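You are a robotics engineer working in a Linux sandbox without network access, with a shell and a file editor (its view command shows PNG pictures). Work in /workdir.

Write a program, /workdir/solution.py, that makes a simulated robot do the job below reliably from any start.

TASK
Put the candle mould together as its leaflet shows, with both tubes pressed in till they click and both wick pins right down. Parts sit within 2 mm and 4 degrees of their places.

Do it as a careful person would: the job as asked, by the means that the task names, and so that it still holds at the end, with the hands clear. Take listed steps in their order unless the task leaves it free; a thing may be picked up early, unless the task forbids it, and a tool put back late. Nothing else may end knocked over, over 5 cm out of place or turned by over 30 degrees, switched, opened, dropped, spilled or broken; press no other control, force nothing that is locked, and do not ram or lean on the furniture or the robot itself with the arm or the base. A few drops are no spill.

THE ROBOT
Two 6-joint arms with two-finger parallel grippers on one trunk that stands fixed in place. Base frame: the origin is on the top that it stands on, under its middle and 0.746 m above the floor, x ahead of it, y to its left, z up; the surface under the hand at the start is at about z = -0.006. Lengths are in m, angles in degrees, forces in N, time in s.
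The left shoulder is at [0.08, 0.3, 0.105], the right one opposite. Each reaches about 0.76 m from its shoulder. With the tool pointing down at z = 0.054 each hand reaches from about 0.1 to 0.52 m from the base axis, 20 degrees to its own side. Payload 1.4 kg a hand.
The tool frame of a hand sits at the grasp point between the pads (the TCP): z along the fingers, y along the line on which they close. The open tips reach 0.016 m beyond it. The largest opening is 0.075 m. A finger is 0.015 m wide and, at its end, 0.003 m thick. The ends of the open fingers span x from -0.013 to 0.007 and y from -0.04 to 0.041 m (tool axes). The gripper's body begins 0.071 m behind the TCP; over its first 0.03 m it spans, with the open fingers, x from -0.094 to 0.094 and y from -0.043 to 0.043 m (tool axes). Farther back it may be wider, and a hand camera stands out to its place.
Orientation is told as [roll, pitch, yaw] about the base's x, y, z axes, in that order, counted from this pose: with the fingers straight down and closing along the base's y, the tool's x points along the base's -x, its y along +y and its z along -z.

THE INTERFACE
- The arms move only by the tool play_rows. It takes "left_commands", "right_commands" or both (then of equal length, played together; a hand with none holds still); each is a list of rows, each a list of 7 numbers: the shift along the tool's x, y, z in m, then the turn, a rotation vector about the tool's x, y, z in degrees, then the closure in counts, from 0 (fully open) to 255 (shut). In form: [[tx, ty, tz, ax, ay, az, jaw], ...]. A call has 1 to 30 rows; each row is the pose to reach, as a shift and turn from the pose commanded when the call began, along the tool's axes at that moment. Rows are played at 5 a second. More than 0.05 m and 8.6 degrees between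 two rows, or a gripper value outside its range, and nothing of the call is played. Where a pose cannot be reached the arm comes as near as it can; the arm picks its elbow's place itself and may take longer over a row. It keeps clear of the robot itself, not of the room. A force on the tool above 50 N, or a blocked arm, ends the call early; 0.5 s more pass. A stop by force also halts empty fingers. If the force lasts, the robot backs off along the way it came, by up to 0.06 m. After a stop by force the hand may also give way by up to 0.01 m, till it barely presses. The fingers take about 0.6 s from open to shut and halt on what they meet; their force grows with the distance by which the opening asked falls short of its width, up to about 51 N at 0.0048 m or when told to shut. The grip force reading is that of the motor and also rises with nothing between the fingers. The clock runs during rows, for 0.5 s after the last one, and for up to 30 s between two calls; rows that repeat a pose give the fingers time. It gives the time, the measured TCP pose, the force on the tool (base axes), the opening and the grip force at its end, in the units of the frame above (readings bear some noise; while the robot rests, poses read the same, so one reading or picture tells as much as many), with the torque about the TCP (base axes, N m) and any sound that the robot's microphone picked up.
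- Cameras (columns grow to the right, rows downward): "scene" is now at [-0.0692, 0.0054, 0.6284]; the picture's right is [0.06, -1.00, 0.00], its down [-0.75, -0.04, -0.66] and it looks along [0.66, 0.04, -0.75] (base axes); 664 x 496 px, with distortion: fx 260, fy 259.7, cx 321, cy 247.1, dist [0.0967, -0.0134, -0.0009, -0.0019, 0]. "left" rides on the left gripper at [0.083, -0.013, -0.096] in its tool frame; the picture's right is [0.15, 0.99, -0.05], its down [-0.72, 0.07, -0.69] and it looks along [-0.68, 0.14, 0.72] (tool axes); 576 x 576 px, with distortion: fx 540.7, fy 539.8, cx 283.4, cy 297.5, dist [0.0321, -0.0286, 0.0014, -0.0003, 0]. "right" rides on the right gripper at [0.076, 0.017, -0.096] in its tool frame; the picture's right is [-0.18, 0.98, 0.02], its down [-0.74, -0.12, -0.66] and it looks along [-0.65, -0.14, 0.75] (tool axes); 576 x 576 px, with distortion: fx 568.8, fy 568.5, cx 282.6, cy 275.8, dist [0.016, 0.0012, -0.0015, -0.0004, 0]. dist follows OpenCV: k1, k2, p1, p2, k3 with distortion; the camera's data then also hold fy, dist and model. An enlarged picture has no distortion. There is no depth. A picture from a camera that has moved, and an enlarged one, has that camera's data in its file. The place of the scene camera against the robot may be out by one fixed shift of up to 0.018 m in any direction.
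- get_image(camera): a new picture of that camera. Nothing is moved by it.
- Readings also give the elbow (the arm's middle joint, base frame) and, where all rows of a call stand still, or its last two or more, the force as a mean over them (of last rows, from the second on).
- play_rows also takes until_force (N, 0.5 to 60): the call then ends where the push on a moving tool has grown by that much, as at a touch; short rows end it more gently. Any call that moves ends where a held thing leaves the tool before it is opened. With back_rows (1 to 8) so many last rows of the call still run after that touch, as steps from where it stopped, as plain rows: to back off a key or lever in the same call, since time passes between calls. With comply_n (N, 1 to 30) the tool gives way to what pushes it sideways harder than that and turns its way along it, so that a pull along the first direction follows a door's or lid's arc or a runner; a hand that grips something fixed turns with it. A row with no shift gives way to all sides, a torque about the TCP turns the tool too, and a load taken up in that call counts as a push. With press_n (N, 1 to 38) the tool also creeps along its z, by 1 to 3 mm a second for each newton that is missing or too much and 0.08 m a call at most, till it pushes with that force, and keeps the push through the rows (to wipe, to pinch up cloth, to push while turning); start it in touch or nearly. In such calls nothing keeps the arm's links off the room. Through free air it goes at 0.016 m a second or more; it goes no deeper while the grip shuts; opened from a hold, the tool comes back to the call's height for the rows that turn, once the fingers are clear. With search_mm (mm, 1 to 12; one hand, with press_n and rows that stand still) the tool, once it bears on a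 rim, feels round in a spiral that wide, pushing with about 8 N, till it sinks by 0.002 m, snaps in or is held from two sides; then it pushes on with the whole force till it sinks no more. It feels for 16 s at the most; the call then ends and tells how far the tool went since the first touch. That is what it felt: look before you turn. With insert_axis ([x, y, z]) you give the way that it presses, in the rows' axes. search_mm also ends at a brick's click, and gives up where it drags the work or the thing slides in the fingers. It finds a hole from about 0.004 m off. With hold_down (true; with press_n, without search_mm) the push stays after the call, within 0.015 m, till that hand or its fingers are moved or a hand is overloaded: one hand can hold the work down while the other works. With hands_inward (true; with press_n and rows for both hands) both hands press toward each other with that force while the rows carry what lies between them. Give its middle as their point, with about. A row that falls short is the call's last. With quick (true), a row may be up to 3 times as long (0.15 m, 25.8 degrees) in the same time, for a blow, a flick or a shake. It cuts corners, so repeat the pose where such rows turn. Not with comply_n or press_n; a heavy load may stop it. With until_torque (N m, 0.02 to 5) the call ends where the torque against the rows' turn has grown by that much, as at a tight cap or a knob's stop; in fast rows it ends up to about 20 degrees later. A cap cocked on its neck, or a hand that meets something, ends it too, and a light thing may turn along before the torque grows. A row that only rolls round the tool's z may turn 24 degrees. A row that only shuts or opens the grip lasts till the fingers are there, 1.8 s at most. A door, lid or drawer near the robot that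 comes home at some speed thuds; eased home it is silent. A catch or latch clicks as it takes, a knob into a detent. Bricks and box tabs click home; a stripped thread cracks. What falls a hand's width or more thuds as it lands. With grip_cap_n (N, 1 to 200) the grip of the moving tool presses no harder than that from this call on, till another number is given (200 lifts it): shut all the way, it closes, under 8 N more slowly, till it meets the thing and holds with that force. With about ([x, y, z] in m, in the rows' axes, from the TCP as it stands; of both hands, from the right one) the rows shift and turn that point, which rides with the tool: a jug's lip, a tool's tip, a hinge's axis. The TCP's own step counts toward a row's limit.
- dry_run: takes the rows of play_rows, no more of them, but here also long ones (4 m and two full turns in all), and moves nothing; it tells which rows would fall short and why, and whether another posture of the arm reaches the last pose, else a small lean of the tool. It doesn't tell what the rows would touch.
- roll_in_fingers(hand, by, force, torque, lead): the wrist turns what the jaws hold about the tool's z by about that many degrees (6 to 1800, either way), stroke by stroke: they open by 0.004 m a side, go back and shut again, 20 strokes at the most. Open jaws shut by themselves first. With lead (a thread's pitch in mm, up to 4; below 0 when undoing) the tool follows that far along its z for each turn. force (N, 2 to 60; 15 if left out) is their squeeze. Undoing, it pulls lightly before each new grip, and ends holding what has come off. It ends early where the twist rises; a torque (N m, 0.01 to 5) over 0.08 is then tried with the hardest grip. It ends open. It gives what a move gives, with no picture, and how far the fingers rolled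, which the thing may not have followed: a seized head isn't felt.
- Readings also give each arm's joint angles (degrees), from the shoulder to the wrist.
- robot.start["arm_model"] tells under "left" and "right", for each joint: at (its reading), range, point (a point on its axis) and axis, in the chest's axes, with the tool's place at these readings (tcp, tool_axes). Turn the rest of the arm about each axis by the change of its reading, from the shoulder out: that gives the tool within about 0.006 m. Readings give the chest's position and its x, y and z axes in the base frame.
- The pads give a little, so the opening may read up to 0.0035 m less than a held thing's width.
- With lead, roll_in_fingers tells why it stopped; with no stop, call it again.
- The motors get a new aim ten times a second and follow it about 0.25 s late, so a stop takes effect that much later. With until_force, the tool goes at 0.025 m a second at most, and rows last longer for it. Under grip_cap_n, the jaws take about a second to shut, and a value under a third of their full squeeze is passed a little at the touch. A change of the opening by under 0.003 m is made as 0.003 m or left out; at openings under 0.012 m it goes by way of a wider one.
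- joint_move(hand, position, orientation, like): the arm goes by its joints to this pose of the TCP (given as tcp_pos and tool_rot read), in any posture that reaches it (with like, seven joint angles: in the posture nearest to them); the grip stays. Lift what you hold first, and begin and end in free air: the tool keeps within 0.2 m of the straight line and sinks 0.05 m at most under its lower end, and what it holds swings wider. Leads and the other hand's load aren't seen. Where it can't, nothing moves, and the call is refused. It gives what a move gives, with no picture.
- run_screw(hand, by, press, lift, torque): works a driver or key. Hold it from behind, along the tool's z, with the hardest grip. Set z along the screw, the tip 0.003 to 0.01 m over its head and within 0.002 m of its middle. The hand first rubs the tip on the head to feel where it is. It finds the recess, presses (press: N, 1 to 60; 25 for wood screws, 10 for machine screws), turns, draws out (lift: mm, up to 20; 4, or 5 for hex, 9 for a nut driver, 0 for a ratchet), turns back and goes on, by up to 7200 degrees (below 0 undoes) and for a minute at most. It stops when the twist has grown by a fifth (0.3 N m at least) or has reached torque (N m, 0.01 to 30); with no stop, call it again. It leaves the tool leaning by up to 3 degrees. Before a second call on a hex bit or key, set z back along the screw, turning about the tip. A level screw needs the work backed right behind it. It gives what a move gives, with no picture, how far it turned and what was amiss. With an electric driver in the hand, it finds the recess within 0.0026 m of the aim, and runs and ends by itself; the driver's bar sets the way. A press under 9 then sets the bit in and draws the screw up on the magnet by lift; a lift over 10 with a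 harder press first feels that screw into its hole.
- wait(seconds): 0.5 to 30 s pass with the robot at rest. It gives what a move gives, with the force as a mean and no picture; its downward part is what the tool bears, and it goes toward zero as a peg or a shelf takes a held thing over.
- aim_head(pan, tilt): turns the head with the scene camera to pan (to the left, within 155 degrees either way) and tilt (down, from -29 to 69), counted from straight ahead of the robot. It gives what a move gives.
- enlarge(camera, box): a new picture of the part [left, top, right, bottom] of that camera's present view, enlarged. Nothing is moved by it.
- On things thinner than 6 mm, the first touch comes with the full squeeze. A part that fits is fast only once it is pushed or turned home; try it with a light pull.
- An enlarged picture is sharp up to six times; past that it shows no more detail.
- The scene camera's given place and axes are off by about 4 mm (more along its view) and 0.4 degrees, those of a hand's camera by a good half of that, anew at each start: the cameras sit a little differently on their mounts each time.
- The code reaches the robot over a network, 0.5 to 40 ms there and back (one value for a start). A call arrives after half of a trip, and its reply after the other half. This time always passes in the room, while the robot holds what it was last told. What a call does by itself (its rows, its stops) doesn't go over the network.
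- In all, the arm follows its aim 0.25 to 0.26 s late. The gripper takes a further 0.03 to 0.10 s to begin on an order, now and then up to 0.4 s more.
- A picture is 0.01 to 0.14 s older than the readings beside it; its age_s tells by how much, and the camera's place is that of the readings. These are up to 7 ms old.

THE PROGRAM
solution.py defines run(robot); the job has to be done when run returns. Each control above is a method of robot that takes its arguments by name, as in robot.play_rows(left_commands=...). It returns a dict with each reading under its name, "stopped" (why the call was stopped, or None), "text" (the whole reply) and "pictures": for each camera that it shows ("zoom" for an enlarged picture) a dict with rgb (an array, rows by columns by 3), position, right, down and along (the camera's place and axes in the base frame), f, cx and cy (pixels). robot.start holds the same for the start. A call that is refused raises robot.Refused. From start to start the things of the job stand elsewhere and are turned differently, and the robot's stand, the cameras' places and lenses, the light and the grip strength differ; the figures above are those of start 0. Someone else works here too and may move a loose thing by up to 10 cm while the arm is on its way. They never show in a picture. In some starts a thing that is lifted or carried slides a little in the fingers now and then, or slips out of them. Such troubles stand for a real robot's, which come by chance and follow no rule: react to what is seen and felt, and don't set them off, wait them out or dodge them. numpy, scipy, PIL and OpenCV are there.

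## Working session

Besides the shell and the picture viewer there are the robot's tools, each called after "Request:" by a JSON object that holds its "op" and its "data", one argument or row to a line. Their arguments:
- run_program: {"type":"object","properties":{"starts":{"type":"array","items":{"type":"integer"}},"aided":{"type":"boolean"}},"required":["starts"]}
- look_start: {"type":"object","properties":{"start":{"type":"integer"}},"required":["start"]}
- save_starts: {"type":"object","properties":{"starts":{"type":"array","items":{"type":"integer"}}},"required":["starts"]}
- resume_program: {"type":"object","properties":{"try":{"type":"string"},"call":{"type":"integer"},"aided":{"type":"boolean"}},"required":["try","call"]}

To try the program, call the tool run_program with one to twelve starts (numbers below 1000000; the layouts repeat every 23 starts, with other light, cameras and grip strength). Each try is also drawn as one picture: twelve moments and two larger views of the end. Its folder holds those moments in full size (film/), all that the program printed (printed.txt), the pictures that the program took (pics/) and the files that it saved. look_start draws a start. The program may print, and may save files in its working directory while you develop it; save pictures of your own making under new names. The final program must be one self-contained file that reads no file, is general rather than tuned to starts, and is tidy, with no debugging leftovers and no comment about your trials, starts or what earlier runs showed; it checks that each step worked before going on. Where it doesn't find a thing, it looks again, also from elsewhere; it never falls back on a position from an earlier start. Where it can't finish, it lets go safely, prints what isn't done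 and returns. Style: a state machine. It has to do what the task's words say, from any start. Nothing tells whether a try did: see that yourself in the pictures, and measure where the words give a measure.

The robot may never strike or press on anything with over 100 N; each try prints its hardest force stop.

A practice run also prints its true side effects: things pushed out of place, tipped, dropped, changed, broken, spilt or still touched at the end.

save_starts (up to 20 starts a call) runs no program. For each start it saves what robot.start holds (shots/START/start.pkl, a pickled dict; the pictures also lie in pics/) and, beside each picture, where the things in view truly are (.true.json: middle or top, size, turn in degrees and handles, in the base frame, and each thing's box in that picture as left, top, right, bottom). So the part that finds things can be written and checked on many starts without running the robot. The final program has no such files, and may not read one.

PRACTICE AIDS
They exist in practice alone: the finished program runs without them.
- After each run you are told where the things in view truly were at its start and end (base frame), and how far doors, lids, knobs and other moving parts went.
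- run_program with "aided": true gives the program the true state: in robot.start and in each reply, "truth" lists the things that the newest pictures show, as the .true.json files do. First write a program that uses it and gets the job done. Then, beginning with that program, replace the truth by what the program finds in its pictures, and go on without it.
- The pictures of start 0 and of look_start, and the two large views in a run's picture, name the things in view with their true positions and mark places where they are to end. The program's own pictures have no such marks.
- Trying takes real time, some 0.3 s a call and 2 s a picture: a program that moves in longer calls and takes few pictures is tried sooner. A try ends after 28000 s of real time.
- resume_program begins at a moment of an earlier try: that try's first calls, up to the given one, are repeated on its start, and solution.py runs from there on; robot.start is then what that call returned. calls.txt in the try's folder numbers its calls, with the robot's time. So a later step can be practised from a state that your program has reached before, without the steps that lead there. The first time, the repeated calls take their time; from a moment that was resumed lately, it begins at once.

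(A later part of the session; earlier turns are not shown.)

```bash
cd /workdir && sed -n 420,545p src/g_job.py; cat src/d_arm.py
```

```text
    def press(self):
        """Pushes a tube till it clicks, or a pin till its knob is down, no harder than needed."""
        arm, part = self.arm, self.part
        home = self.over_seat(0) if arm.held else shifted(arm.tool(), -Z * (self.misfit().rise + 2))
        strongest = 42 if not arm.held else 30 if part.kind == "tube" else 22
        for force in range(6, strongest + 1, 4):
            arm.push(arm.reaching(home), part.middle(), -Z * force)
            trace("   push", force, arm.read("ft_force"), (arm.tool() - home)[:3, 3], turn_of(arm.tool() @ inverse(home)), arm.opening())
            if part.kind == "tube" and (self.link.clicks or force == 42):
                self.clicked.append(part)
                break
            if arm.tool()[2, 3] < home[2, 3] - 4.5:
                break
            if part.kind == "pin" and force > 6 and self.measure(4).rise < (force - 10) / 20:
                return self.centre if arm.held else self.release
        return self.release

    def centre(self):
        """Urges a pin's knob, and with it bridge and pan, to the middle of their play, and presses
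        it down again there."""
        arm, force = self.arm, np.zeros(3)
        arm.ease_off()
        start = arm.joints()
        for attempt in range(7):
            if self.measure(4).aside < 0.7 + 0.05 * attempt:
                break
            force -= 0.35 * self.offsets(self.part, self.place)[0].clip(-2, 2)
            arm.push(start, apply(arm.tool(), PINCH), force)
            trace("   urge", force, arm.joints() - start)
        if force.any():
            arm.ease_off()
            arm.push(arm.joints(), self.part.middle(), -Z * 9)
        return self.release

    def release(self):
        self.let_go()
        return self.inspect

    def inspect(self):
        """Checks the new part, and the pin before it, which it may have dragged aside."""
        part, riders = self.part, self.bench.foot.riders
        self.measure(5)
        trace("RESULT", part.kind, *self.misfit())
        if part.kind == "tube" and part not in self.clicked:
            raise Setback("the tube hasn't clicked")
        self.seated[self.place] = part
        riders.append(part)
        for place, other in self.built().items():
            if (other is part or other.kind == "pin") and not self.sits(other, place):
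                riders.remove(other)
        if len(riders) <= self.most_built:
            raise Setback("no more parts sit right than before")
        self.most_built, self.setbacks, self.planner.tried = len(riders), 0, []
        return self.survey

    def set_down(self):
        """Puts the held part on a free place, or else back, to be found and taken anew."""
        arm, grip = self.arm, self.held_by()
        cost, rest = self.planner.resting(arm, self.part, grip, self.planner.free_places(self.part))
        rest = rest if cost < np.inf else self.taken_at
        trace("rest", cost, rest[:3, 3], slant(rest))
        self.planner.travel(arm, arm.reaching(shifted(rest @ grip, Z * 30)))
        self.sight_held()
        arm.glide(rest @ self.held_by(), stride=4)
        arm.open_to(max(self.hold.loose, arm.opening() + 5))
        arm.glide(arm.tool() @ pose(p=-Z * 20), stride=4)
        self.let_go()
        self.park()
        self.bench.parts.remove(self.part)
        self.setbacks += 1
        return self.survey

    def recover(self):
        """Frees the working hand. A part that is in its seat stays there."""
        arm, part = self.arm, self.part
        arm.ease_off()
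        if arm.held and not self.gripping():
            arm.held = None
            aside, rise, _ = self.misfit()
            if aside > 8:
                self.bench.parts.remove(part)
            elif not self.engaged:
                part.T = shifted(part.T, Z * (MOUTH[part.kind] * part.size - 5 - rise))
        if not arm.held:
            self.let_go()
        elif self.engaged:
            return self.release
        else:
            arm.glide(shifted(arm.tool(), Z * 20))
            self.sight_held()
        return self.survey

    def give_up(self):
        """Leaves the hands empty and clear of the work, but drops nothing from a height."""
        def aloft(height):
            return self.arm.held and not self.engaged and self.part.height() > height

        for _ in range(3):
            with contextlib.suppress(Setback):
                if self.arm and aloft(3):
                    self.set_down()
        with contextlib.suppress(Setback):
            if self.arm and not aloft(40):
                self.let_go()
        with contextlib.suppress(Setback):
            self.park()
        return self.finish

    def finish(self):
        trace("FINAL", *[(part.kind, *self.misfit(part, place)) for place, part in self.built().items()])
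        for kind, places in self.undone():
            print(f"Not done: {len(places)} of {len(LEAFLET[kind])} {kind} seats still to fill.")
        if self.arm and self.arm.held:
            print(f"The {self.arm.side} hand found no safe way to put the {self.part.kind} down.")
        if not self.undone():
            print("The candle mould is put together.")


def run(robot):
    Job(robot).run()


# --------------------------------------------------------------------------
# The robot
# --------------------------------------------------------------------------

class Setback(Exception):
    """A step did not go as planned; the job takes stock and tries again."""


class Link:
    """Calls the robot and keeps its newest readings."""

    def __init__(self, robot):
        self.robot, self.start = robot, robot.start
        self.reading = robot.start
        self.clicks = 0

    def call(self, control, **arguments):
        try:
            reply = getattr(self.robot, control)(**arguments)
        except self.robot.Refused as refusal:
            raise Setback(f"{control} was refused: {refusal}") from refusal
        if "left_tcp_pos" in reply:
            self.reading = reply
            self.clicks += any(sound in str(reply.get("heard")) for sound in ("click", "snap"))
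        return reply

    def view(self, camera, carrier, mount, points=None, margin=0.0):
        """A new picture; enlarged to show these points and a margin (mm) round them."""
        if points is None:
            return View(self.call("get_image", camera=camera)["pictures"][camera], carrier, mount)
        lens = self.start["pictures"][camera]
        extent = np.array(lens["rgb"].shape[1::-1])
        p = apply(inverse(carrier.T @ mount), points)
        depth = np.maximum(p[:, 2:], 20)
        slopes = p[:, :2] / depth
        r2 = np.minimum((slopes ** 2).sum(1, keepdims=True), 2)
        k1, k2 = lens.get("dist", (0, 0))[:2]
        pixels = slopes * (1 + k1 * r2 + k2 * r2 ** 2) * lens["f"] + (lens["cx"], lens["cy"])
        span = np.ptp(pixels, axis=0) + 2 * margin * lens["f"] / depth.mean()
        half = extent / 2 * np.clip((span / extent).max(), 1 / 6, 1)
        middle = np.clip((pixels.min(0) + pixels.max(0)) / 2, half, extent - half)
        box = np.rint([*(middle - half), *(middle + half)]).astype(int).tolist()
        reply = self.call("enlarge", camera=camera, box=box)
        return View(reply["pictures"]["zoom"], carrier, mount)


class Arm:
    """One arm. Its poses are true poses in the room: the joint readings are corrected by
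    offsets, and the base by a shift, which are learnt from the hand camera's pictures."""

    JOINTS = [0, 1, 3, 4, 5, 6]
    STIFFNESS = np.array([80, 80, 80, 10, 10, 10])          # N m per radian
    TRAIL = np.array([0.15, 0.5, 0.28, 0.22, 0.22, 0.3])    # by friction, behind the command
    SLIP = np.array([0.12, 0.2, 0.2, 0.2, 0.2, 0.2])        # the least step of a joint
    WIDEST = 75.0

    def __init__(self, link, side):
        self.link, self.side = link, side
        model = {key: np.array(value, float)
                 for key, value in link.start["arm_model"][side].items()}
        chest = pose(np.transpose(link.start["chest axes"]),
                     np.multiply(link.start["chest position"], 1000))
        self.home, self.limits = model["at"][self.JOINTS], model["range"][self.JOINTS]
        self.pivots = apply(chest, model["point"][self.JOINTS] * 1000)
        self.axes = unit(model["axis"][self.JOINTS] @ chest[:3, :3].T)
        tool_axes = Rotation.from_matrix(model["tool_axes"].T).as_matrix()
        self.home_tool = chest @ pose(tool_axes, model["tcp"] * 1000)
        self.mount = inverse(self.read_pose()) @ camera_pose(link.start["pictures"][side])
        self.offsets, self.shift = np.zeros(6), np.zeros(3)
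        self.sag = np.zeros(6)      # of the joints, against their commands, in the present posture
        self.command, self.jaw, self.held = self.read_pose(), 0, None

    def find_mount(self, picture):
        """Corrects the camera's place on the hand by where it sees the fingers."""
        camera = Body("camera", self.mount)
        fingers = Body("fingers", np.eye(4), fingers_shape(self.opening()))
        fit = Fit([(View(picture, camera, np.eye(4)), fingers)], {camera: (2.5, 0.25)})
        if fit.acquire(7, zoom=0.04, count=3) > 0.5:
            self.mount = camera.T

    # Readings

    def read(self, name):
        return np.array(self.link.reading[f"{self.side}_{name}"], float)

    def read_pose(self):
        R = Rotation.from_euler("xyz", self.read("tool_rot"), degrees=True).as_matrix()
        return pose(R @ FINGERS_DOWN, self.read("tcp_pos") * 1000)

    def opening(self):
        return float(self.read("width")) * 1000

    def joints(self):
        return self.solve(self.read_pose(), self.read("joint angles")[self.JOINTS])[0]

    def lead(self):
        """How far each joint's aim is ahead of it."""
        q = self.joints()
        return self.solve(self.command, q)[0] + self.sag - q

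    # Kinematics

    def links(self, q):
        """How each link has moved from its place at the start."""
        moves = [np.eye(4)]
        for axis, pivot, angle in zip(self.axes, self.pivots, q - self.home):
            R = turn(axis * angle)
            moves.append(moves[-1] @ pose(R, pivot - R @ pivot))
        return np.array(moves[1:])

    def forward(self, q):
        """The tool's pose as it would be read, and its shift and turn per degree of each joint."""
        links = self.links(q)
        T = links[-1] @ self.home_tool
        axes = np.einsum("nij,nj->ni", links[:, :3, :3], self.axes)
        pivots = np.einsum("nij,nj->ni", links[:, :3, :3], self.pivots) + links[:, :3, 3]
        return T, np.hstack([np.radians(np.cross(axes, T[:3, 3] - pivots)), axes]).T

    def solve(self, goal, q):
        for _ in range(15):
            T, J = self.forward(q)
            error = np.concatenate([goal[:3, 3] - T[:3, 3], turn_of(goal @ inverse(T))])
            if length(error) < 0.01:
                return q, True
            step = np.linalg.solve(J.T @ J + 1e-4 * np.eye(6), J.T @ error)
            q = q + step * min(1, 30 / np.abs(step).max())
        return q, False

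    def tool(self, q=None):
        q = self.joints() if q is None else q
        return shifted(self.forward(q + self.offsets)[0], self.shift)

    def leverage(self, q, point):
        """The shift and turn, per degree of each joint, of a point that rides with the tool."""
        J = self.forward(q + self.offsets)[1]
        J[:3] += np.radians(np.cross(J[3:].T, point - self.tool(q)[:3, 3])).T
        return J

    def outward(self, point):
        return unit(flat(point - self.pivots[0] - self.shift))

    def radius(self, T):
        return length(flat(T[:3, 3] - self.pivots[0] - self.shift))

    def posture(self, T):
        """The joint readings for a tool pose, and how far they stay from their limits."""
        q = self.home + (self.axes[0, 2] * bearing(self.outward(T[:3, 3])), 0, 20, 0, 0, 0)
        q, solved = self.solve(shifted(T, -self.shift), q)
        q = q - self.offsets
        room = np.minimum(q - self.limits[:, 0], self.limits[:, 1] - q).min()
        return q, room if solved else -90.0

    def leaning(self, T, about=None):
        """The posture for a tool pose, with the fingers leant outward as far as it needs."""
        axis = np.cross(self.outward(T[:3, 3]), Z)
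        lean = 0.0
        while lean < 50:
            q, room = self.posture(turned(T, axis * lean, about))
            if room > 1:
                return q
            lean += min(1.2 - 0.6 * room, 8)
        return None

    def reaching(self, T, about=None):
        q = self.leaning(T, about)
        if q is None:
            raise Setback(f"a pose is out of the {self.side} arm's reach")
        return q

    def hand(self, T, opening=None):
        opening = round(self.opening() if opening is None else opening)
        return Body(f"{self.side} hand", T, cached_hand(opening, tuple(self.mount[:3, 3].round())))

    def bodies(self, q=None, opening=None):
        """Hand, wrist and forearm."""
        q = self.joints() if q is None else q
        links = [shifted(T, self.shift) for T in self.links(q + self.offsets)]
        forearm = turn(swing(X, self.pivots[3] - self.pivots[2]))
        return [self.hand(links[5] @ self.home_tool, opening),
                Body("wrist", links[3] @ pose(p=self.pivots[4]), WRIST),
                Body("forearm", links[2] @ pose(forearm, self.pivots[2]), FOREARM)]

    def pedestal(self):
        return Body("pedestal", pose(p=flat(self.pivots[0] + self.shift)), PEDESTAL)

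    def parked(self):
        aside = 40 * np.sign(self.pivots[0, 1])
        place = flat(self.pivots[0]) + self.shift + heading(aside) * 240 + Z * 270
        return self.posture(pose(aimed(aside, 30), place))[0]

    def viewpoints(self, target, distances):
        """Tool poses in which the camera has a point in view, clear of the fingers."""
        lens = self.mount @ pose(turn(swing(Z, (0, -0.2, 1))))
        for azimuth, dip, distance, roll in itertools.product(
                range(0, 360, 15), (10, 23, 36, 49), distances, range(-50, 51, 25)):
            R = turn(Z * azimuth) @ turn(Y * dip) @ LOOKING_AHEAD @ turn(Z * roll)
            T = pose(R, target - R[:, 2] * distance) @ inverse(lens)
            if T[2, 3] > 100 and 190 < self.radius(T) < 540 and self.radius(T @ lens) > 115:
                yield T

    def view(self, points=None, margin=0.0):
        return self.link.view(self.side, self.hand(self.tool()), self.mount, points, margin)

    # Motion

    def play(self, poses):
        """Commands these poses of the tool, one in each row."""
        steps = [inverse(self.command) @ T for T in poses]
        rows = [[*map(float, T[:3, 3] / 1000), *map(float, turn_of(T)), self.jaw] for T in steps]
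        before = self.tool()
        reply = self.link.call("play_rows", **{f"{self.side}_commands": rows})
        stopped = reply["stopped"] or "out of reach" * ("out of reach" in reply["text"])
        self.command = self.read_pose() if stopped else poses[-1]
        if self.held:
            self.held.T = self.tool() @ inverse(before) @ self.held.T
        if stopped:
            raise Setback(f"the {self.side} arm was stopped: {stopped}")

    def aim_at(self, aims):
        for i in range(0, len(aims), 30):
            self.play([self.forward(q - self.sag)[0] for q in aims[i:i + 30]])

    def shift_aim(self, aim, rows):
        """Changes the joints' aims evenly to these."""
        self.aim_at(np.linspace(self.joints() + self.lead(), aim, rows + 1)[1:])

    def follow(self, postures, stride):
        """Goes through these postures in rows of at most stride mm."""
        track = [self.joints()]
        for goal in postures:
            start = track[-1]
            poses = [self.forward(start + s * (goal - start))[0] for s in np.linspace(0, 1, 9)]
            shift, angle = 8 * np.max([apart(a, b) for a, b in zip(poses, poses[1:])], axis=0)
            n = int(1.3 * max(shift / stride, angle / min(6, stride / 2))) + 1
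            shares = np.arange(1, n + 1) / n
            shares -= 0.3 * np.sin(2 * np.pi * shares) / (2 * np.pi)
            track += [start + s * (goal - start) for s in shares]
        track[-1:] = [track[-2] + s * (track[-1] - track[-2]) for s in (0.6, 0.88, 1)]
        self.aim_at(track[1:] + self.TRAIL * np.tanh(np.diff(track, axis=0) / 0.015))

    def fly(self, postures):
        """Goes through postures in free air, and learns how far the joints sag in the last."""
        self.sag = np.zeros(6)
        self.follow(postures, 22 if self.held else 35)
        self.sag = self.lead().clip(-2 * self.TRAIL, 2 * self.TRAIL) - self.lead()

    def glide(self, *goals, stride=8.0):
        """Moves the tool along straight lines."""
        poses = [self.tool()]
        for goal in goals:
            shift, angle = apart(poses[-1], goal)
            n = int(1.4 * max(shift, 3 * angle) / stride) + 1
            poses += [blend(poses[-1], goal, (i + 1) / n) for i in range(n)]
        self.follow([self.reaching(T) for T in poses[1:]], stride)

    def nudge(self, goal, point, weights):
        """Takes the tool a little nearer to a pose, by just those joints whose slip will do more
        good than harm. The weights are for the shift of a point (in the tool's axes) and for
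        the turn. Tells whether there was anything to gain."""
        q, T = self.joints(), self.tool()
        error = weights * np.append(apply(goal - T, point), turn_of(goal @ inverse(T)))
        A = weights[:, None] * self.leverage(q, apply(T, point))

        def outcome(used):
            step = used * np.linalg.lstsq(A * used, error, rcond=1e-3)[0]
            step = np.sign(step) * np.maximum(np.abs(step), self.SLIP)
            return np.hypot(length(A @ step - error), length(A * used * 0.5 * self.SLIP)), step

        step = min(map(outcome, itertools.product((0, 1), repeat=6)), key=lambda o: o[0])[1]
        trace("      nudge", error / weights, step, self.lead())
        if step.any():
            way, lead = np.sign(step), self.lead()
            needed = np.abs(step) + self.TRAIL
            wanted = way * np.clip(way * lead + self.SLIP / 2, needed, needed + 2 * self.TRAIL)
            self.shift_aim(q + np.where(way, wanted, lead / 2), 3)
        return step.any()

    def push(self, q, point, force):
        """Aims as far beyond a posture as makes the soft joints press on a point with a force."""
        torques = force @ np.degrees(self.leverage(q, point)[:3]) / 1000
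        trail = self.TRAIL * np.tanh((q - self.joints()) / 0.5)
        self.shift_aim(q + trail + np.degrees(torques / self.STIFFNESS), 5)

    def ease_off(self):
        """Takes the strain out of the joints."""
        for _ in range(3):
            if (np.abs(self.lead()) > self.TRAIL).any():
                self.shift_aim(self.joints(), 5)

    def open_to(self, opening):
        self.held = None
        self.jaw = int(np.clip(round(255 * (1 - opening / self.WIDEST)), 0, 255))
        self.play([self.command] * 3)


WRIST = block_of((-75, -40, -38), (56, 40, 110))
FOREARM = block_of((0, -35, -35), (240, 35, 45))
PEDESTAL = block_of((-55, -55, -50), (55, 55, 170), 50)
MAST = Body("mast", np.eye(4), block_of((-120, -60, 0), (30, 60, 680)))


@functools.lru_cache(maxsize=None)
def cached_hand(opening, camera):
    return hand_shape(opening, np.array(camera))


def aimed(azimuth, tilt, spin=0.0):
    """A tool orientation: fingers tilted from straight down toward an azimuth, then spun."""
    return turn(Z * azimuth) @ turn(-Y * tilt) @ FINGERS_DOWN @ turn(Z * spin)
```

```bash
cd /workdir && cat src/e_bench.py; cat src/b2_models.py
```

```text
# --------------------------------------------------------------------------
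# The bench: what stands where
# --------------------------------------------------------------------------

KIT = {"foot": 1, "tube": 2, "block": 1, "pan": 1, "bridge": 1, "pin": 2}
TABLE = ((80, -230), (560, 430))          # the stretch that the hands can work on
SEEN, CLEAR = 0.52, 0.66                  # the support of a part that is there: least, and usual

# Leeways
ON_TABLE = ((5, 5, 0.05), (0.02, 0.02, 4))
STANDING_PIN = ((5, 5, 1), (3, 3, 0.02))
FALLEN = ((5, 5, 2), (2, 2, 4))

# Parts that have fallen over: on their sides, and the bridge also on its back.
LYING = {"tube": [pose(turn(Y * 87.7), (-45, 0, 18))],
         "pin": [pose(turn(Y * 86.8), (-80, 0, 1.6))],
         "bridge": [pose(turn(X * 90), (0, 12, 8)), pose(turn(X * 180), Z * BRIDGE_TOP)]}


def rests(kind, size, fallen=False):
    """The ways in which a part may stand, or lie, at the origin."""
    if fallen:
        poses = [pose(turn(Z * yaw)) @ T for T in LYING[kind] for yaw in range(0, 360, 3)]
    elif kind == "pin":
        leans = itertools.product((-4, -2, 0, 2, 4), (-2, 2), (0,))
        poses = [pose(turn(lean), Z * 5.5) for lean in leans]
    else:
        poses = [pose(turn(Z * yaw)) for yaw in range(0, 180, 180 if kind == "tube" else 3)]
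    return [Body(kind, scaled(T, size), SHAPES[kind], size) for T in poses]


def lies(part):
    return slant(part.T) > 45


def against_paper(view, grid):
    """The picture's tones at these points, less the tone of the paper behind the work."""
    behind = sample(view.tone, view.project(level_grid((600, -300, 0), (1000, 400), 8)))
    palest = behind.min(2) >= np.percentile(behind.min(2), 80)
    return sample(view.tone, view.project(grid)) - np.median(behind[palest], axis=0)


def straight_runs(points):
    """The long straight stretches among points that are sorted by y: for each, a pose with its
    y axis along the stretch, and half its length."""
    while len(points):
        runs = []
        for yaw in np.arange(-30, 30, 0.5):
            depths = points @ heading(yaw)
            lined_up = np.abs(depths[:, None] - depths) < 4
            line = points[lined_up[lined_up.sum(1).argmax()]]
            runs += [(yaw, run) for run in
                     np.split(line, np.flatnonzero(np.diff(line[:, 1]) > 90) + 1)]
        yaw, run = max(runs, key=lambda option: len(option[1]))
        if len(run) < 30:
            return
        yield pose(turn(Z * yaw), run.mean(0)), length(run[-1] - run[0]) / 2
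        points = points[(points[:, 1] < run[0, 1]) | (points[:, 1] > run[-1, 1])]


def leaflets_in(view):
    """The leaflets that stand on the table: large and white, with a straight lower edge, which
    goes on wherever paper shows just behind it."""
    grid = level_grid((380, -700, 0), (1000, 600), 3)
    tone = against_paper(view, grid)
    white = ((tone.min(2) > -0.25) & (np.ptp(tone, axis=2) < 0.12)).astype(np.uint8)
    _, labels, stats, _ = cv2.connectedComponentsWithStats(
        cv2.morphologyEx(white, cv2.MORPH_CLOSE, np.ones((5, 5))))
    paper = (labels > 0) & (stats[labels, cv2.CC_STAT_AREA] > 1500)
    front = grid[paper.argmax(0), np.arange(paper.shape[1])][paper[:120].any(0)]
    for T, half in sorted(straight_runs(front), key=lambda edge: inverse(edge[0])[0, 3]):
        behind, along, _ = apply(inverse(T), front).T
        own = (behind > -5) & (behind < 50) & (np.abs(along) < half + 200)
        if own.any():
            front, along = front[~own], along[own]
            yield Body("leaflet", T @ pose(p=Y * (along.min() + along.max()) / 2),
                       leaflet_shape(np.ptp(along) + 10))


def boards_in(view):
    """Large patches of wood that is paler than the table: boards with other work on them."""
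    low, cell = np.array([110, -420, 20]), 4
    tone = against_paper(view, level_grid(low, (550, 100), cell))
    pale = (tone[..., 1] > np.percentile(tone[..., 1], 30) + 0.13) & (np.ptp(tone, axis=2) > 0.14)
    patches = cv2.morphologyEx(cv2.medianBlur(pale.astype(np.uint8), 15), cv2.MORPH_CLOSE,
                               np.ones((9, 9))).T.copy()
    for contour in cv2.findContours(patches, cv2.RETR_EXTERNAL, cv2.CHAIN_APPROX_SIMPLE)[0]:
        middle, sides, angle = cv2.minAreaRect(contour)
        half = np.append(sides, 0) * cell / 2
        if half[:2].min() > 50:
            T = pose(turn(Z * angle), flat(low) + cell * np.append(middle, 0))
            yield Body("board", T, block_of(-half, half + Z * 65))


class Bench:
    """The room's frame is that of the scene camera, with the table at z = 0."""

    def __init__(self, link, arms):
        self.link, self.arms = link, arms
        self.head, self.aims = None, itertools.cycle([(15, 56), (0, 50), (25, 62)])
        self.parts, self.leaflets, self.boards = [], [], []
        self.spots = []         # places where parts have stood, so that there is room for one
        self.doubted = []       # parts that the head took to be there, but no hand could take

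    def of(self, kind):
        return [part for part in self.parts if part.kind == kind]

    @property
    def foot(self):
        return self.of("foot")[0]

    def loose(self):
        return [part for part in self.parts if part not in self.foot.whole()]

    def missing(self):
        return [kind for kind, count in KIT.items() for _ in range(count - len(self.of(kind)))]

    def things(self):
        """All that may hide something."""
        return self.parts + [body for arm in self.arms for body in (*arm.bodies(), arm.pedestal())]

    def view(self, points=None, margin=0.0):
        return self.link.view("scene", self.head, np.eye(4), points, margin)

    def overview(self, known=()):
        (x0, y0), (x1, y1) = TABLE
        corners = np.array([(x0 + 20, y0, 0), (x0 + 50, y1 + 20, 0), (x1, y0, 130), (x1, y1, 90)])
        return Search(self.view(corners), known, *TABLE)

    def rescale(self, factor, cameras=()):
        """Stretches all that the scene camera has seen, which its pictures can't tell apart."""
        under = flat(self.head.T[:3, 3])
        for body in [self.head, *self.parts, *self.leaflets, *self.boards, *cameras]:
            body.T = shifted(body.T, (factor - 1) * (body.T[:3, 3] - under))
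            body.size *= factor

    # Finding things

    def first_look(self):
        """Aims the head, and finds leaflets, boards, the foot and the kit's size."""
        pan, tilt = next(self.aims)
        self.link.call("aim_head", pan=pan, tilt=tilt)
        picture = self.link.call("get_image", camera="scene")["pictures"]["scene"]
        self.head = Body("head", shifted(camera_pose(picture), Z * 5))
        view = View(picture, self.head, np.eye(4))
        self.leaflets, self.boards = list(leaflets_in(view)), list(boards_in(view))
        feet = [foot for size in (0.92, 0.96, 1.0, 1.04, 1.08) for foot in rests("foot", size)]
        for foot in itertools.islice(self.overview().best(feet), 4):
            view = self.view(foot.corners(), 15)
            if Fit([(view, foot)], {foot: ((9, 9, 15), ON_TABLE[1])}).acquire(6, 2, 0.03) > SEEN:
                eye = self.head.T[:3, 3]
                stretch = eye[2] / (eye[2] - foot.T[2, 3])
                foot.T = pose(foot.T[:3, :3], eye + stretch * (foot.T[:3, 3] - eye))
                foot.size *= stretch
                self.parts = [foot]
                return
        raise Setback("the mould's foot isn't in sight")

    def confirm(self, part, view=None):
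        """Looks closely for a part near its supposed place, and corrects the place. Gives the
        fit, or None if the part isn't there."""
        bodies, before = part.whole(), part.T
        view = view or self.view(np.vstack([body.corners() for body in bodies]), 15)
        replaced = self.foot.whole() if part.kind == "foot" else bodies
        others = [body for body in self.things() if body not in replaced]
        leeway = FALLEN if lies(part) else STANDING_PIN if part.kind == "pin" else ON_TABLE
        fit = Fit([(view, body) for body in bodies], {part: leeway}, bodies + others)
        supports = [fit.acquire(6, 3)]
        if part.riders:
            supports = [max(*supports, fit.support[view, part] - 0.08)]
        else:
            outline = Outline(view, part, others, halo=2).search(4)
            supports += [outline.support()] + [1.3 * outline.least_support()] * lies(part)
        trace("confirm", part.kind, min(supports), part.T[:3, 3], slant(part.T), np.array(supports), np.array(list(fit.support.values())), list(fit.count.values()), views=[view], bodies=bodies, others=fit.others)
        if min(supports) > SEEN:
            return fit
        part.move(before)
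        return None

    def screened(self, part):
        """Whether most of a part is hidden from the head."""
        points, eye = part.balls()[0], self.head.T[:3, 3]
        hidden = [body.hides(points, eye) for body in self.things() if body is not part]
        return np.any(hidden, axis=0).mean() > 0.7

    def vacant(self, part):
        """Whether nothing known takes up the part's place; only pins may stand in their block."""
        return all(length(part.middle() - other.middle()) > 8
                   and part.gap(other) > (-6 if lies(part) or other in self.leaflets else -1)
                   for other in self.parts + self.leaflets + self.boards * lies(part)
                   if {part.kind, other.kind} != {"pin", "block"} or lies(part))

    def doubt(self, part):
        self.parts.remove(part)
        self.doubted.append(part)

    def find(self, kind, search, by_hand=False):
        """Adds a part of this kind, if the search shows one that isn't known yet."""
        def credible(part):
            doubts = sum(other.kind == kind and length(other.middle() - part.middle()) < 20
                         for other in self.doubted)
            return self.vacant(part) and (by_hand or doubts < 2 and not self.screened(part))

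        best, found = 0, None
        for fallen in (False, True)[:1 + (kind in LYING)]:
            likely = filter(credible, search.best(rests(kind, self.foot.size, fallen)))
            for part in itertools.islice(likely, 0 if best > CLEAR else 5 if fallen else 10):
                view = search.view if by_hand else self.view(part.corners(), 15)
                fits = {part: self.confirm(part, view)}
                if not (fits[part] and credible(part)):
                    continue
                if kind == "bridge":
                    rolled = part.at(turned(part.T, part.T[:3, 0] * 180, part.middle()))
                    fits[rolled] = self.confirm(rolled, view)
                for option, fit in fits.items():
                    if fit and fit.support[view, option] > best + 0.05:
                        best, found = fit.support[view, option], option
                break
        if found:
            self.parts.append(found)
            self.spots.append(flat(found.middle()))
        return bool(found)

    def find_mould(self):
        """Finds the foot again, and forgets the parts that are no longer on it."""
        foot = self.foot
        fit = self.confirm(foot)
        if not fit:
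            turns = [foot.at(rest.T) for rest in rests("foot", foot.size)]
            likely = itertools.islice(self.overview().best(turns), 4)
            foot.move(next(filter(self.confirm, likely), foot).T)
            fit = self.confirm(foot)
        if not fit:
            raise Setback("the mould isn't in sight")
        for view, part in fit.pairs[1:]:
            alone = Fit([(view, part)], {part: (1.5, 1)}, fit.others)
            if part in fit.absent() and alone.refine((2.5, 2)) < SEEN:
                foot.riders.remove(part)
            alone.place(alone.priors)

    def survey(self):
        """Checks that all is where it was, and searches for what isn't."""
        self.find_mould()
        for part in self.loose():
            held = any(part is arm.held for arm in self.arms)
            if not (held or self.screened(part) or self.confirm(part)):
                self.parts.remove(part)
        if self.missing():
            search = self.overview(self.parts)
            for kind in self.missing():
                self.find(kind, search)

    def glance(self):
        """Checks in one picture that nothing in plain view has been moved."""
        parts = [part for part in self.parts if not any(part is arm.held for arm in self.arms)]
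        view, others = self.view(np.vstack([part.corners() for part in parts]), 5), self.things()
        for part in set(parts) - set(self.foot.riders):
            fit = Fit([(view, part)], {part: ON_TABLE}, others)
            fit.refine((2,))
            fit.place(fit.priors)
            trace("      glance", part.kind, *fit.support.values(), *fit.count.values())
            if fit.absent():
                raise Setback(f"the {part.kind} isn't where it was")

    # Calibration

    def calibrate(self, sightings):
        """Learns each arm's offsets and shift, and the true size of things, from sightings:
        (arm, joint readings, view from its hand)."""
        views = [view for _, _, view in sightings]
        close_ups = [(self.view(part.corners(), 15), part) for part in self.parts]
        leeways = {part: STANDING_PIN if part.kind == "pin" else ON_TABLE for part in self.parts}
        leeways.update({view.carrier: (6, 3) for view in views})
        leeways[self.head] = ((0.01, 0.01, 5), (0.4, 0.4, 0.001))
        fit = Fit(close_ups + list(itertools.product(views, self.parts)), leeways, self.parts)
        fit.refine()
        trace("bundle", np.mean(list(fit.support.values())), fit.drift()[-6:], views=views, bodies=self.parts, others=self.parts)
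        cameras = [Body("camera", view.camera()) for view in views]
        weights = 1 / np.array([1, 1, 1, 0.25, 0.25, 0.25])
        priors = 1 / np.array(2 * [1, 1, 1, 3, 3, 3, 10, 10, 6] + [0.02])
        for tolerance in (1000, 10, 5, 3, 3, 3):
            known = np.concatenate([[*arm.offsets, *(arm.shift - Z * 5)] for arm in self.arms])
            A, b = [np.diag(priors)], [-priors * np.append(known, 0)]
            for (arm, q, _), camera in zip(sightings, cameras):
                seen, model = camera.T @ inverse(arm.mount), arm.tool(q)
                J, i = np.zeros((6, 19)), 9 * self.arms.index(arm)
                J[:, i:i + 9] = np.hstack([arm.forward(q + arm.offsets)[1], np.eye(6, 3)])
                J[:3, 18] = flat(self.head.T[:3, 3]) - camera.T[:3, 3]
                error = weights * [*(seen - model)[:3, 3], *turn_of(seen @ inverse(model))]
                trust = 1 / np.hypot(1, (length(error) / tolerance) ** 2)
                A.append(trust * weights[:, None] * J)
                b.append(trust * error)
                trace("   residual", length(error)) if tolerance == 3 else 0
            step = np.linalg.lstsq(np.vstack(A), np.concatenate(b), rcond=None)[0]
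            for arm, change in zip(self.arms, step[:18].reshape(2, 9)):
                arm.offsets, arm.shift = arm.offsets + change[:6], arm.shift + change[6:]
            self.rescale(1 + step[18], cameras)
        trace("calibrated", self.foot.size, [(arm.offsets, arm.shift) for arm in self.arms], "rms", np.sqrt(np.mean(np.square(b[1:]), 0)) / weights)

    # Measuring at the mould

    def track(self, part, viewers, reach, twist):
        """Measures the mould and a part at it, which may be off by reach mm and twist degrees,
        in pictures from the head and from these arms. Tells whether the part is seen."""
        mould = [body for body in self.foot.whole() if body is not part]
        others = self.things()
        points = np.vstack([body.corners() for body in mould + [part]])
        views, leeways = [self.view(points, 8)], {self.foot: ON_TABLE}
        pairs = [(views[0], body) for body in mould]
        fit = Fit(pairs, leeways, others)
        if (fit.acquire(8, 3) if reach else fit.refine()) < SEEN - 0.1:
            fit.place(fit.priors)
            raise Setback("the mould isn't where it was")
        for arm in viewers:
            view = arm.view(points, 8)
            fit = Fit([(view, body) for body in mould], {view.carrier: (2, 0.6)}, others)
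            support = fit.acquire(8, 1, 0.015, 1 + bool(reach))
            trace("      register", arm.side, support, sum(fit.count.values()), fit.drift())
            if support > SEEN - 0.1 and sum(fit.count.values()) > 80:
                pairs = pairs + fit.pairs
            elif arm.held and len(viewers) == 1:
                fit.place(fit.priors)
            else:
                continue
            views.append(view)
            leeways[view.carrier] = (2, 0.6)
        fit = Fit([(view, part) for view in views], {part: (4, twist)}, others)
        support = fit.acquire(reach, twist) if reach else fit.refine()
        trace("track", part.kind, support, np.array(list(fit.support.values())), list(fit.count.values()), views=views, bodies=mould + [part], others=others)
        if support < SEEN - 0.1 or len(views) < 2:
            fit.place(fit.priors)
            return False
        leeways.update({body: (0.8, 0.5) for body in mould if body.kind not in ("foot", "tube")})
        Fit(pairs + fit.pairs, {**leeways, part: (2, twist / 2)}, others).refine((2.5, 2))
        return True


# Nominal measures of the kit. All parts share one size factor, which is measured.
PITCH = 34.0                      # from the middle of foot, pan and bridge to each hole
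FOOT_TOP, SOCKET_TOP = 14.0, 26.0
TUBE_TOP, COLLAR_TOP = 81.0, 74.0
PAN_TOP, NOTCH = 21.7, 14.5
BRIDGE_TOP, BRIDGE_UNDERSIDE = 17.9, 6.0
PIN_TOP, KNOB = 120.0, 99.9


def foot_shape():
    s = Shape((-75, -40, 0), (75, 40, SOCKET_TOP), (0, 25, 14), ((175, 245), (0.12, 1), (0, 1)))
    s.box((-74.9, -39.8, 0), (74.9, 39.8, FOOT_TOP + 0.1), 4.0)
    for x in (-PITCH, PITCH):
        s.rod(x, 22.6, FOOT_TOP, 25.0)
        s.hollows += [rod_solid(x, 18.2, FOOT_TOP, 40), rod_solid(x, 19.2, 24, 40)]
        for z, radius in ((FOOT_TOP + 0.1, 22.6), (25, 22.6), (24, 18.2), (FOOT_TOP + 0.1, 18.2)):
            s.circle(x, z, radius)
    return s


def tube_shape():
    s = Shape((-21, -21, 0), (21, 21, TUBE_TOP), (0, 0, 80), ((-90, 270), (0, 0.35), (0, 1)))
    s.rod(0, 18, 0, 77, spacing=2)
    s.rod(0, 20.85, 71, COLLAR_TOP)
    s.solids.append(rod_solid(0, 16.9, 0, TUBE_TOP))
    s.hollows.append(rod_solid(0, 15.7, TUBE_TOP - 3, 99))
    for z, radius in ((0, 18), (71, 20.85), (COLLAR_TOP, 20.85), (COLLAR_TOP, 18),
                      (TUBE_TOP, 16.9), (TUBE_TOP, 15.7)):
        s.circle(0, z, radius)
    return s


def pan_shape():
    s = Shape((-64, -28, 0), (64, 28, PAN_TOP), (0, 0, 4), ((-5, 40), (0.4, 1), (0.2, 1)))
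    s.solids.append(box_solid(s.low, s.high))
    s.hollows += [box_solid((-61, -25, 4), (61, 25, 40)),
                  box_solid((-70, -8.5, NOTCH), (70, 8.5, 40)),
                  box_solid((-70, -10.4, 19.9), (70, 10.4, 40))]
    for a in (-1, 1):
        s.hollows.append(rod_solid(a * PITCH, 18.4, -9, 9))
        for x, y, z in ((64, 28, 0), (61, 25, 4)):
            s.circle(a * PITCH, z, 18.4)
            for level in (z, PAN_TOP):
                s.line((-x, a * y, level), (x, a * y, level))
            end = ((0, z), (y, z), (y, PAN_TOP), (10.4, PAN_TOP), (8.5, 19.9), (8.5, NOTCH),
                   (0, NOTCH))
            for b in (-1, 1):
                s.path(*[(a * x, b * across, up) for across, up in end])
    return s


def bridge_shape():
    s = Shape((-76, -8, 0), (76, 8, BRIDGE_TOP), (0, 0, 16), ((10, 55), (0.2, 0.7), (0.45, 1)))
    s.solids.append(box_solid(s.low, s.high))
    s.hollows += [box_solid((-64.5, -20, -9), (64.5, 20, BRIDGE_UNDERSIDE)),
                  box_solid((-66.3, -20, -9), (66.3, 20, 3))]
    side = ((0, BRIDGE_TOP), (76, BRIDGE_TOP), (76, 0), (66.3, 0), (64.5, 3),
            (64.5, BRIDGE_UNDERSIDE), (0, BRIDGE_UNDERSIDE))
    for a in (-1, 1):
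        for z in (BRIDGE_UNDERSIDE, BRIDGE_TOP):
            s.circle(a * PITCH, z, 2.45, n=20)
        for z in (0, BRIDGE_TOP):
            s.line((a * 76, -8, z), (a * 76, 8, z), spacing=1.5)
        for x, z in side[3:6]:
            s.line((a * x, -8, z), (a * x, 8, z), spacing=0.8)
        for b in (-1, 1):
            s.path(*[(a * x, b * 8, z) for x, z in side])
    return s


def pin_shape():
    s = Shape((-7.3, -7.3, 0), (7.3, 7.3, PIN_TOP), (0, 0, 112), ((-25, 22), (0.52, 1), (0, 1)))
    s.rod(0, 1.8, 4.5, KNOB, spacing=1.5)
    for z in range(4):
        s.rod(0, 0.4 * z + 0.4, z, z + 1)
    s.rod(0, 7.3, KNOB, PIN_TOP, 2.3, spacing=1)
    for z in (KNOB + 2.3, PIN_TOP - 2.3):
        s.circle(0, z, 5.0, 2.3)
    return s


def block_shape():
    s = Shape((-50, -28, 0), (50, 28, 40), (0, 0, 40), ((5, 45), (0.35, 1), (0, 1)))
    s.box((-49.8, -27.8, 0), (49.8, 27.8, 6.2), 1.0)
    s.box((-45, -20, 6.2), (45, 20, 39.8))
    return s


def block_of(low, high, rounding=0.0):
    s = Shape(low, high)
    s.box(low, high, rounding)
    return s


def leaflet_shape(width):
    """A leaflet's stand, from the middle of its front edge."""
    s = Shape((0, -width / 2, 0), (180, width / 2, 290))
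    gable = ((0, 0), (95, 290), (180, 0))
    s.solids.append(hull_solid([(x, y, z) for x, z in gable for y in (-width / 2, width / 2)]))
    for y in (-width / 2, width / 2):
        s.path(*[(x, y, z) for x, z in gable])
    return s


def fingers_shape(opening):
    """The outline of the fingers as the hand's own camera sees it, in the tool's axes."""
    s = Shape((-92, -43, -80), (4, 43, -71))
    s.solids.append(box_solid(s.low, s.high))
    back = ((2.7, 14.8), (4.85, 2.5), (7.6, -12.5), (13.95, -27.5), (20.2, -42.5), (23.8, -52.5))
    for y in (-opening / 2, opening / 2):
        s.line((-6.8, y, 14.8), (-42, y, -32.5), spacing=1.5)
        s.line((-6.8, y, 14.8), (5.7, y, 14.8), spacing=1)
        s.line((5.7, y, 14.8), (5.7, y + np.sign(y) * 2.7, 14.8), spacing=0.5)
        s.path(*[(5.7, y + np.sign(y) * thickness, z) for thickness, z in back])
    return s


def hand_shape(opening, camera):
    """Fingers, gripper body and camera, in the tool's axes."""
    s = Shape((-96, -66, -195), (110, 66, 16))
    sections = ((15.5, -7.5, 3), (-12, -33, 8), (-36, -56, 18), (-54, -94, 25), (-71, -94, 25))
    for side in (-1, 1):
        rings = np.array([[(x, side * (opening / 2 + y), z) for x in (6.5, far) for y in (0, thick)]
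                          for z, far, thick in sections])
        s.solids += [hull_solid(rings[:2]), hull_solid(rings[1:])]
        for corner in range(4):
            s.path(*rings[:, corner])
    s.box((-94, -43, -95), (6, 43, -68))
    s.rod(-44, 30, -195, -95)
    s.box(camera - 19, camera + 19, 14)
    return s


SHAPES = {"foot": foot_shape(), "tube": tube_shape(), "pan": pan_shape(),
          "bridge": bridge_shape(), "block": block_shape(), "pin": pin_shape()}
```

```bash
cd /workdir; cat build.sh; cat slips.sh; cat inhand.py; ls
```

```text
#!/bin/bash
# usage: build.sh [extra files appended]  (dev build with tracing);  build.sh final
cd /workdir
SRC="src/a_geom.py src/b_shape.py src/b2_models.py src/c_vision.py src/d_arm.py $(ls src/e_*.py src/f_*.py src/g_*.py 2>/dev/null)"
if [ "$1" = final ]; then cat $SRC | grep -v '^ *trace(' > solution.py
else cat $SRC src/dev_draw.py src/dev_trace.py "$@" > solution.py; fi
python3 -c "import ast;ast.parse(open('solution.py').read())"
for f in $(grep -l "!! .*held thing left" runs/$1*/trace.txt); do d=$(dirname $f); echo "== $d"; grep -n "!! .*held thing" $f | while IFS=: read n rest; do head -$n $f | grep "chosen" | tail -1 | cut -c1-50 | tr '\n' ' '; head -$n $f | grep "==" | tail -1| tr '\n' ' ';  echo "$rest" | cut -c25-45| tr '\n' ' '; c=$(echo $rest | cut -d' ' -f1); g=$(head -$n $f | grep gripped | tail -1 | awk '{print $1}'); echo; for x in $g $c; do grep -A20 "^#$x " $d/texts.txt | grep -E "^t:|tcp_pos" | head -3| tr '\n' ' '; echo; done; k=$(head -$n $f | grep chosen | tail -1 | awk '{print $4}' | tr -d '_!'); tail -n +$n $f | sed '/== choose/q' | grep "confirm $k\|thud" | awk '$5>0.5' | cut -c1-80; done; done
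exec(open('dev.py').read().split('if __name__')[0])
import glob,re
def states(run):
    f=open(f'{run}/states.pkl','rb');S={}
    while True:
        try:r=pickle.load(f)
        except EOFError:return S
        S[r[0]]=r
for run in sorted(glob.glob('runs/0*')):
    r=int(run[5:8])
    if r not in map(int,sys.argv[1:]) or not os.path.exists(run+'/states.pkl'):continue
    S=states(run);st='';last=None;side='';out=[]
    for l in open(run+'/trace.txt'):
        w=l.split()
        if len(w)<4:continue
        if w[2]=='==':st=w[3]
        if w[2]=='chosen':last=None;side=w[4]
        if '!!' in l and 'held thing' in l:out.append('OUT');last=None
        m=re.search(r'<(\d+)>',l)
        if not m or st not in('grasp','lift','align'):continue
        if w[2]=='sight' and float(w[3])>0.55 and w[4]=='0' or w[2]=='track':
            _,views,bodies,_=S[int(m.group(1))];hands=[v[1][1] for v in views if v[1][0].startswith(side)]
            if not hands:continue
            b=bodies[-1];P=inverse(hands[0])@b[1]
            if last is not None and st!='grasp':
                d=apply(P@inverse(last),PINCH)-PINCH
                if length(d)>3.2:out.append('%s %s x%.1f z%.1f turn%.0f'%(b[0],st,d[0],d[2],turn_of(P@inverse(last))[1]))
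            last=P
    if out:print(run[5:],out)
build.sh
calls.py
dev.py
ed.py
fall.py
handerr.pkl
inhand.py
lint.py
low.py
mont.py
near.py
pics
runs
shots
show.py
show2.py
sim.py
slides.py
slips.sh
solution.py
src
src_014
src_017
src_019
src_022
src_023
src_029
src_030
start0
summ.py
t1.py
t2.py
t_board.py
t_board2.py
t_board3.py
t_clut.py
t_clut2.py
t_col.py
t_dims.py
t_err.py
t_fine.py
t_flip.py
t_fric.py
t_geo.py
t_hand0.py
t_hand1.py
t_hand2.py
t_leaf.py
t_ped.py
t_post.py
t_rank.py
t_rank2.py
t_reach.py
t_search.py
t_tour.py
tile.py
tr.sh
v
x_fine.py
x_fric.py
x_in.py
x_over.py
```

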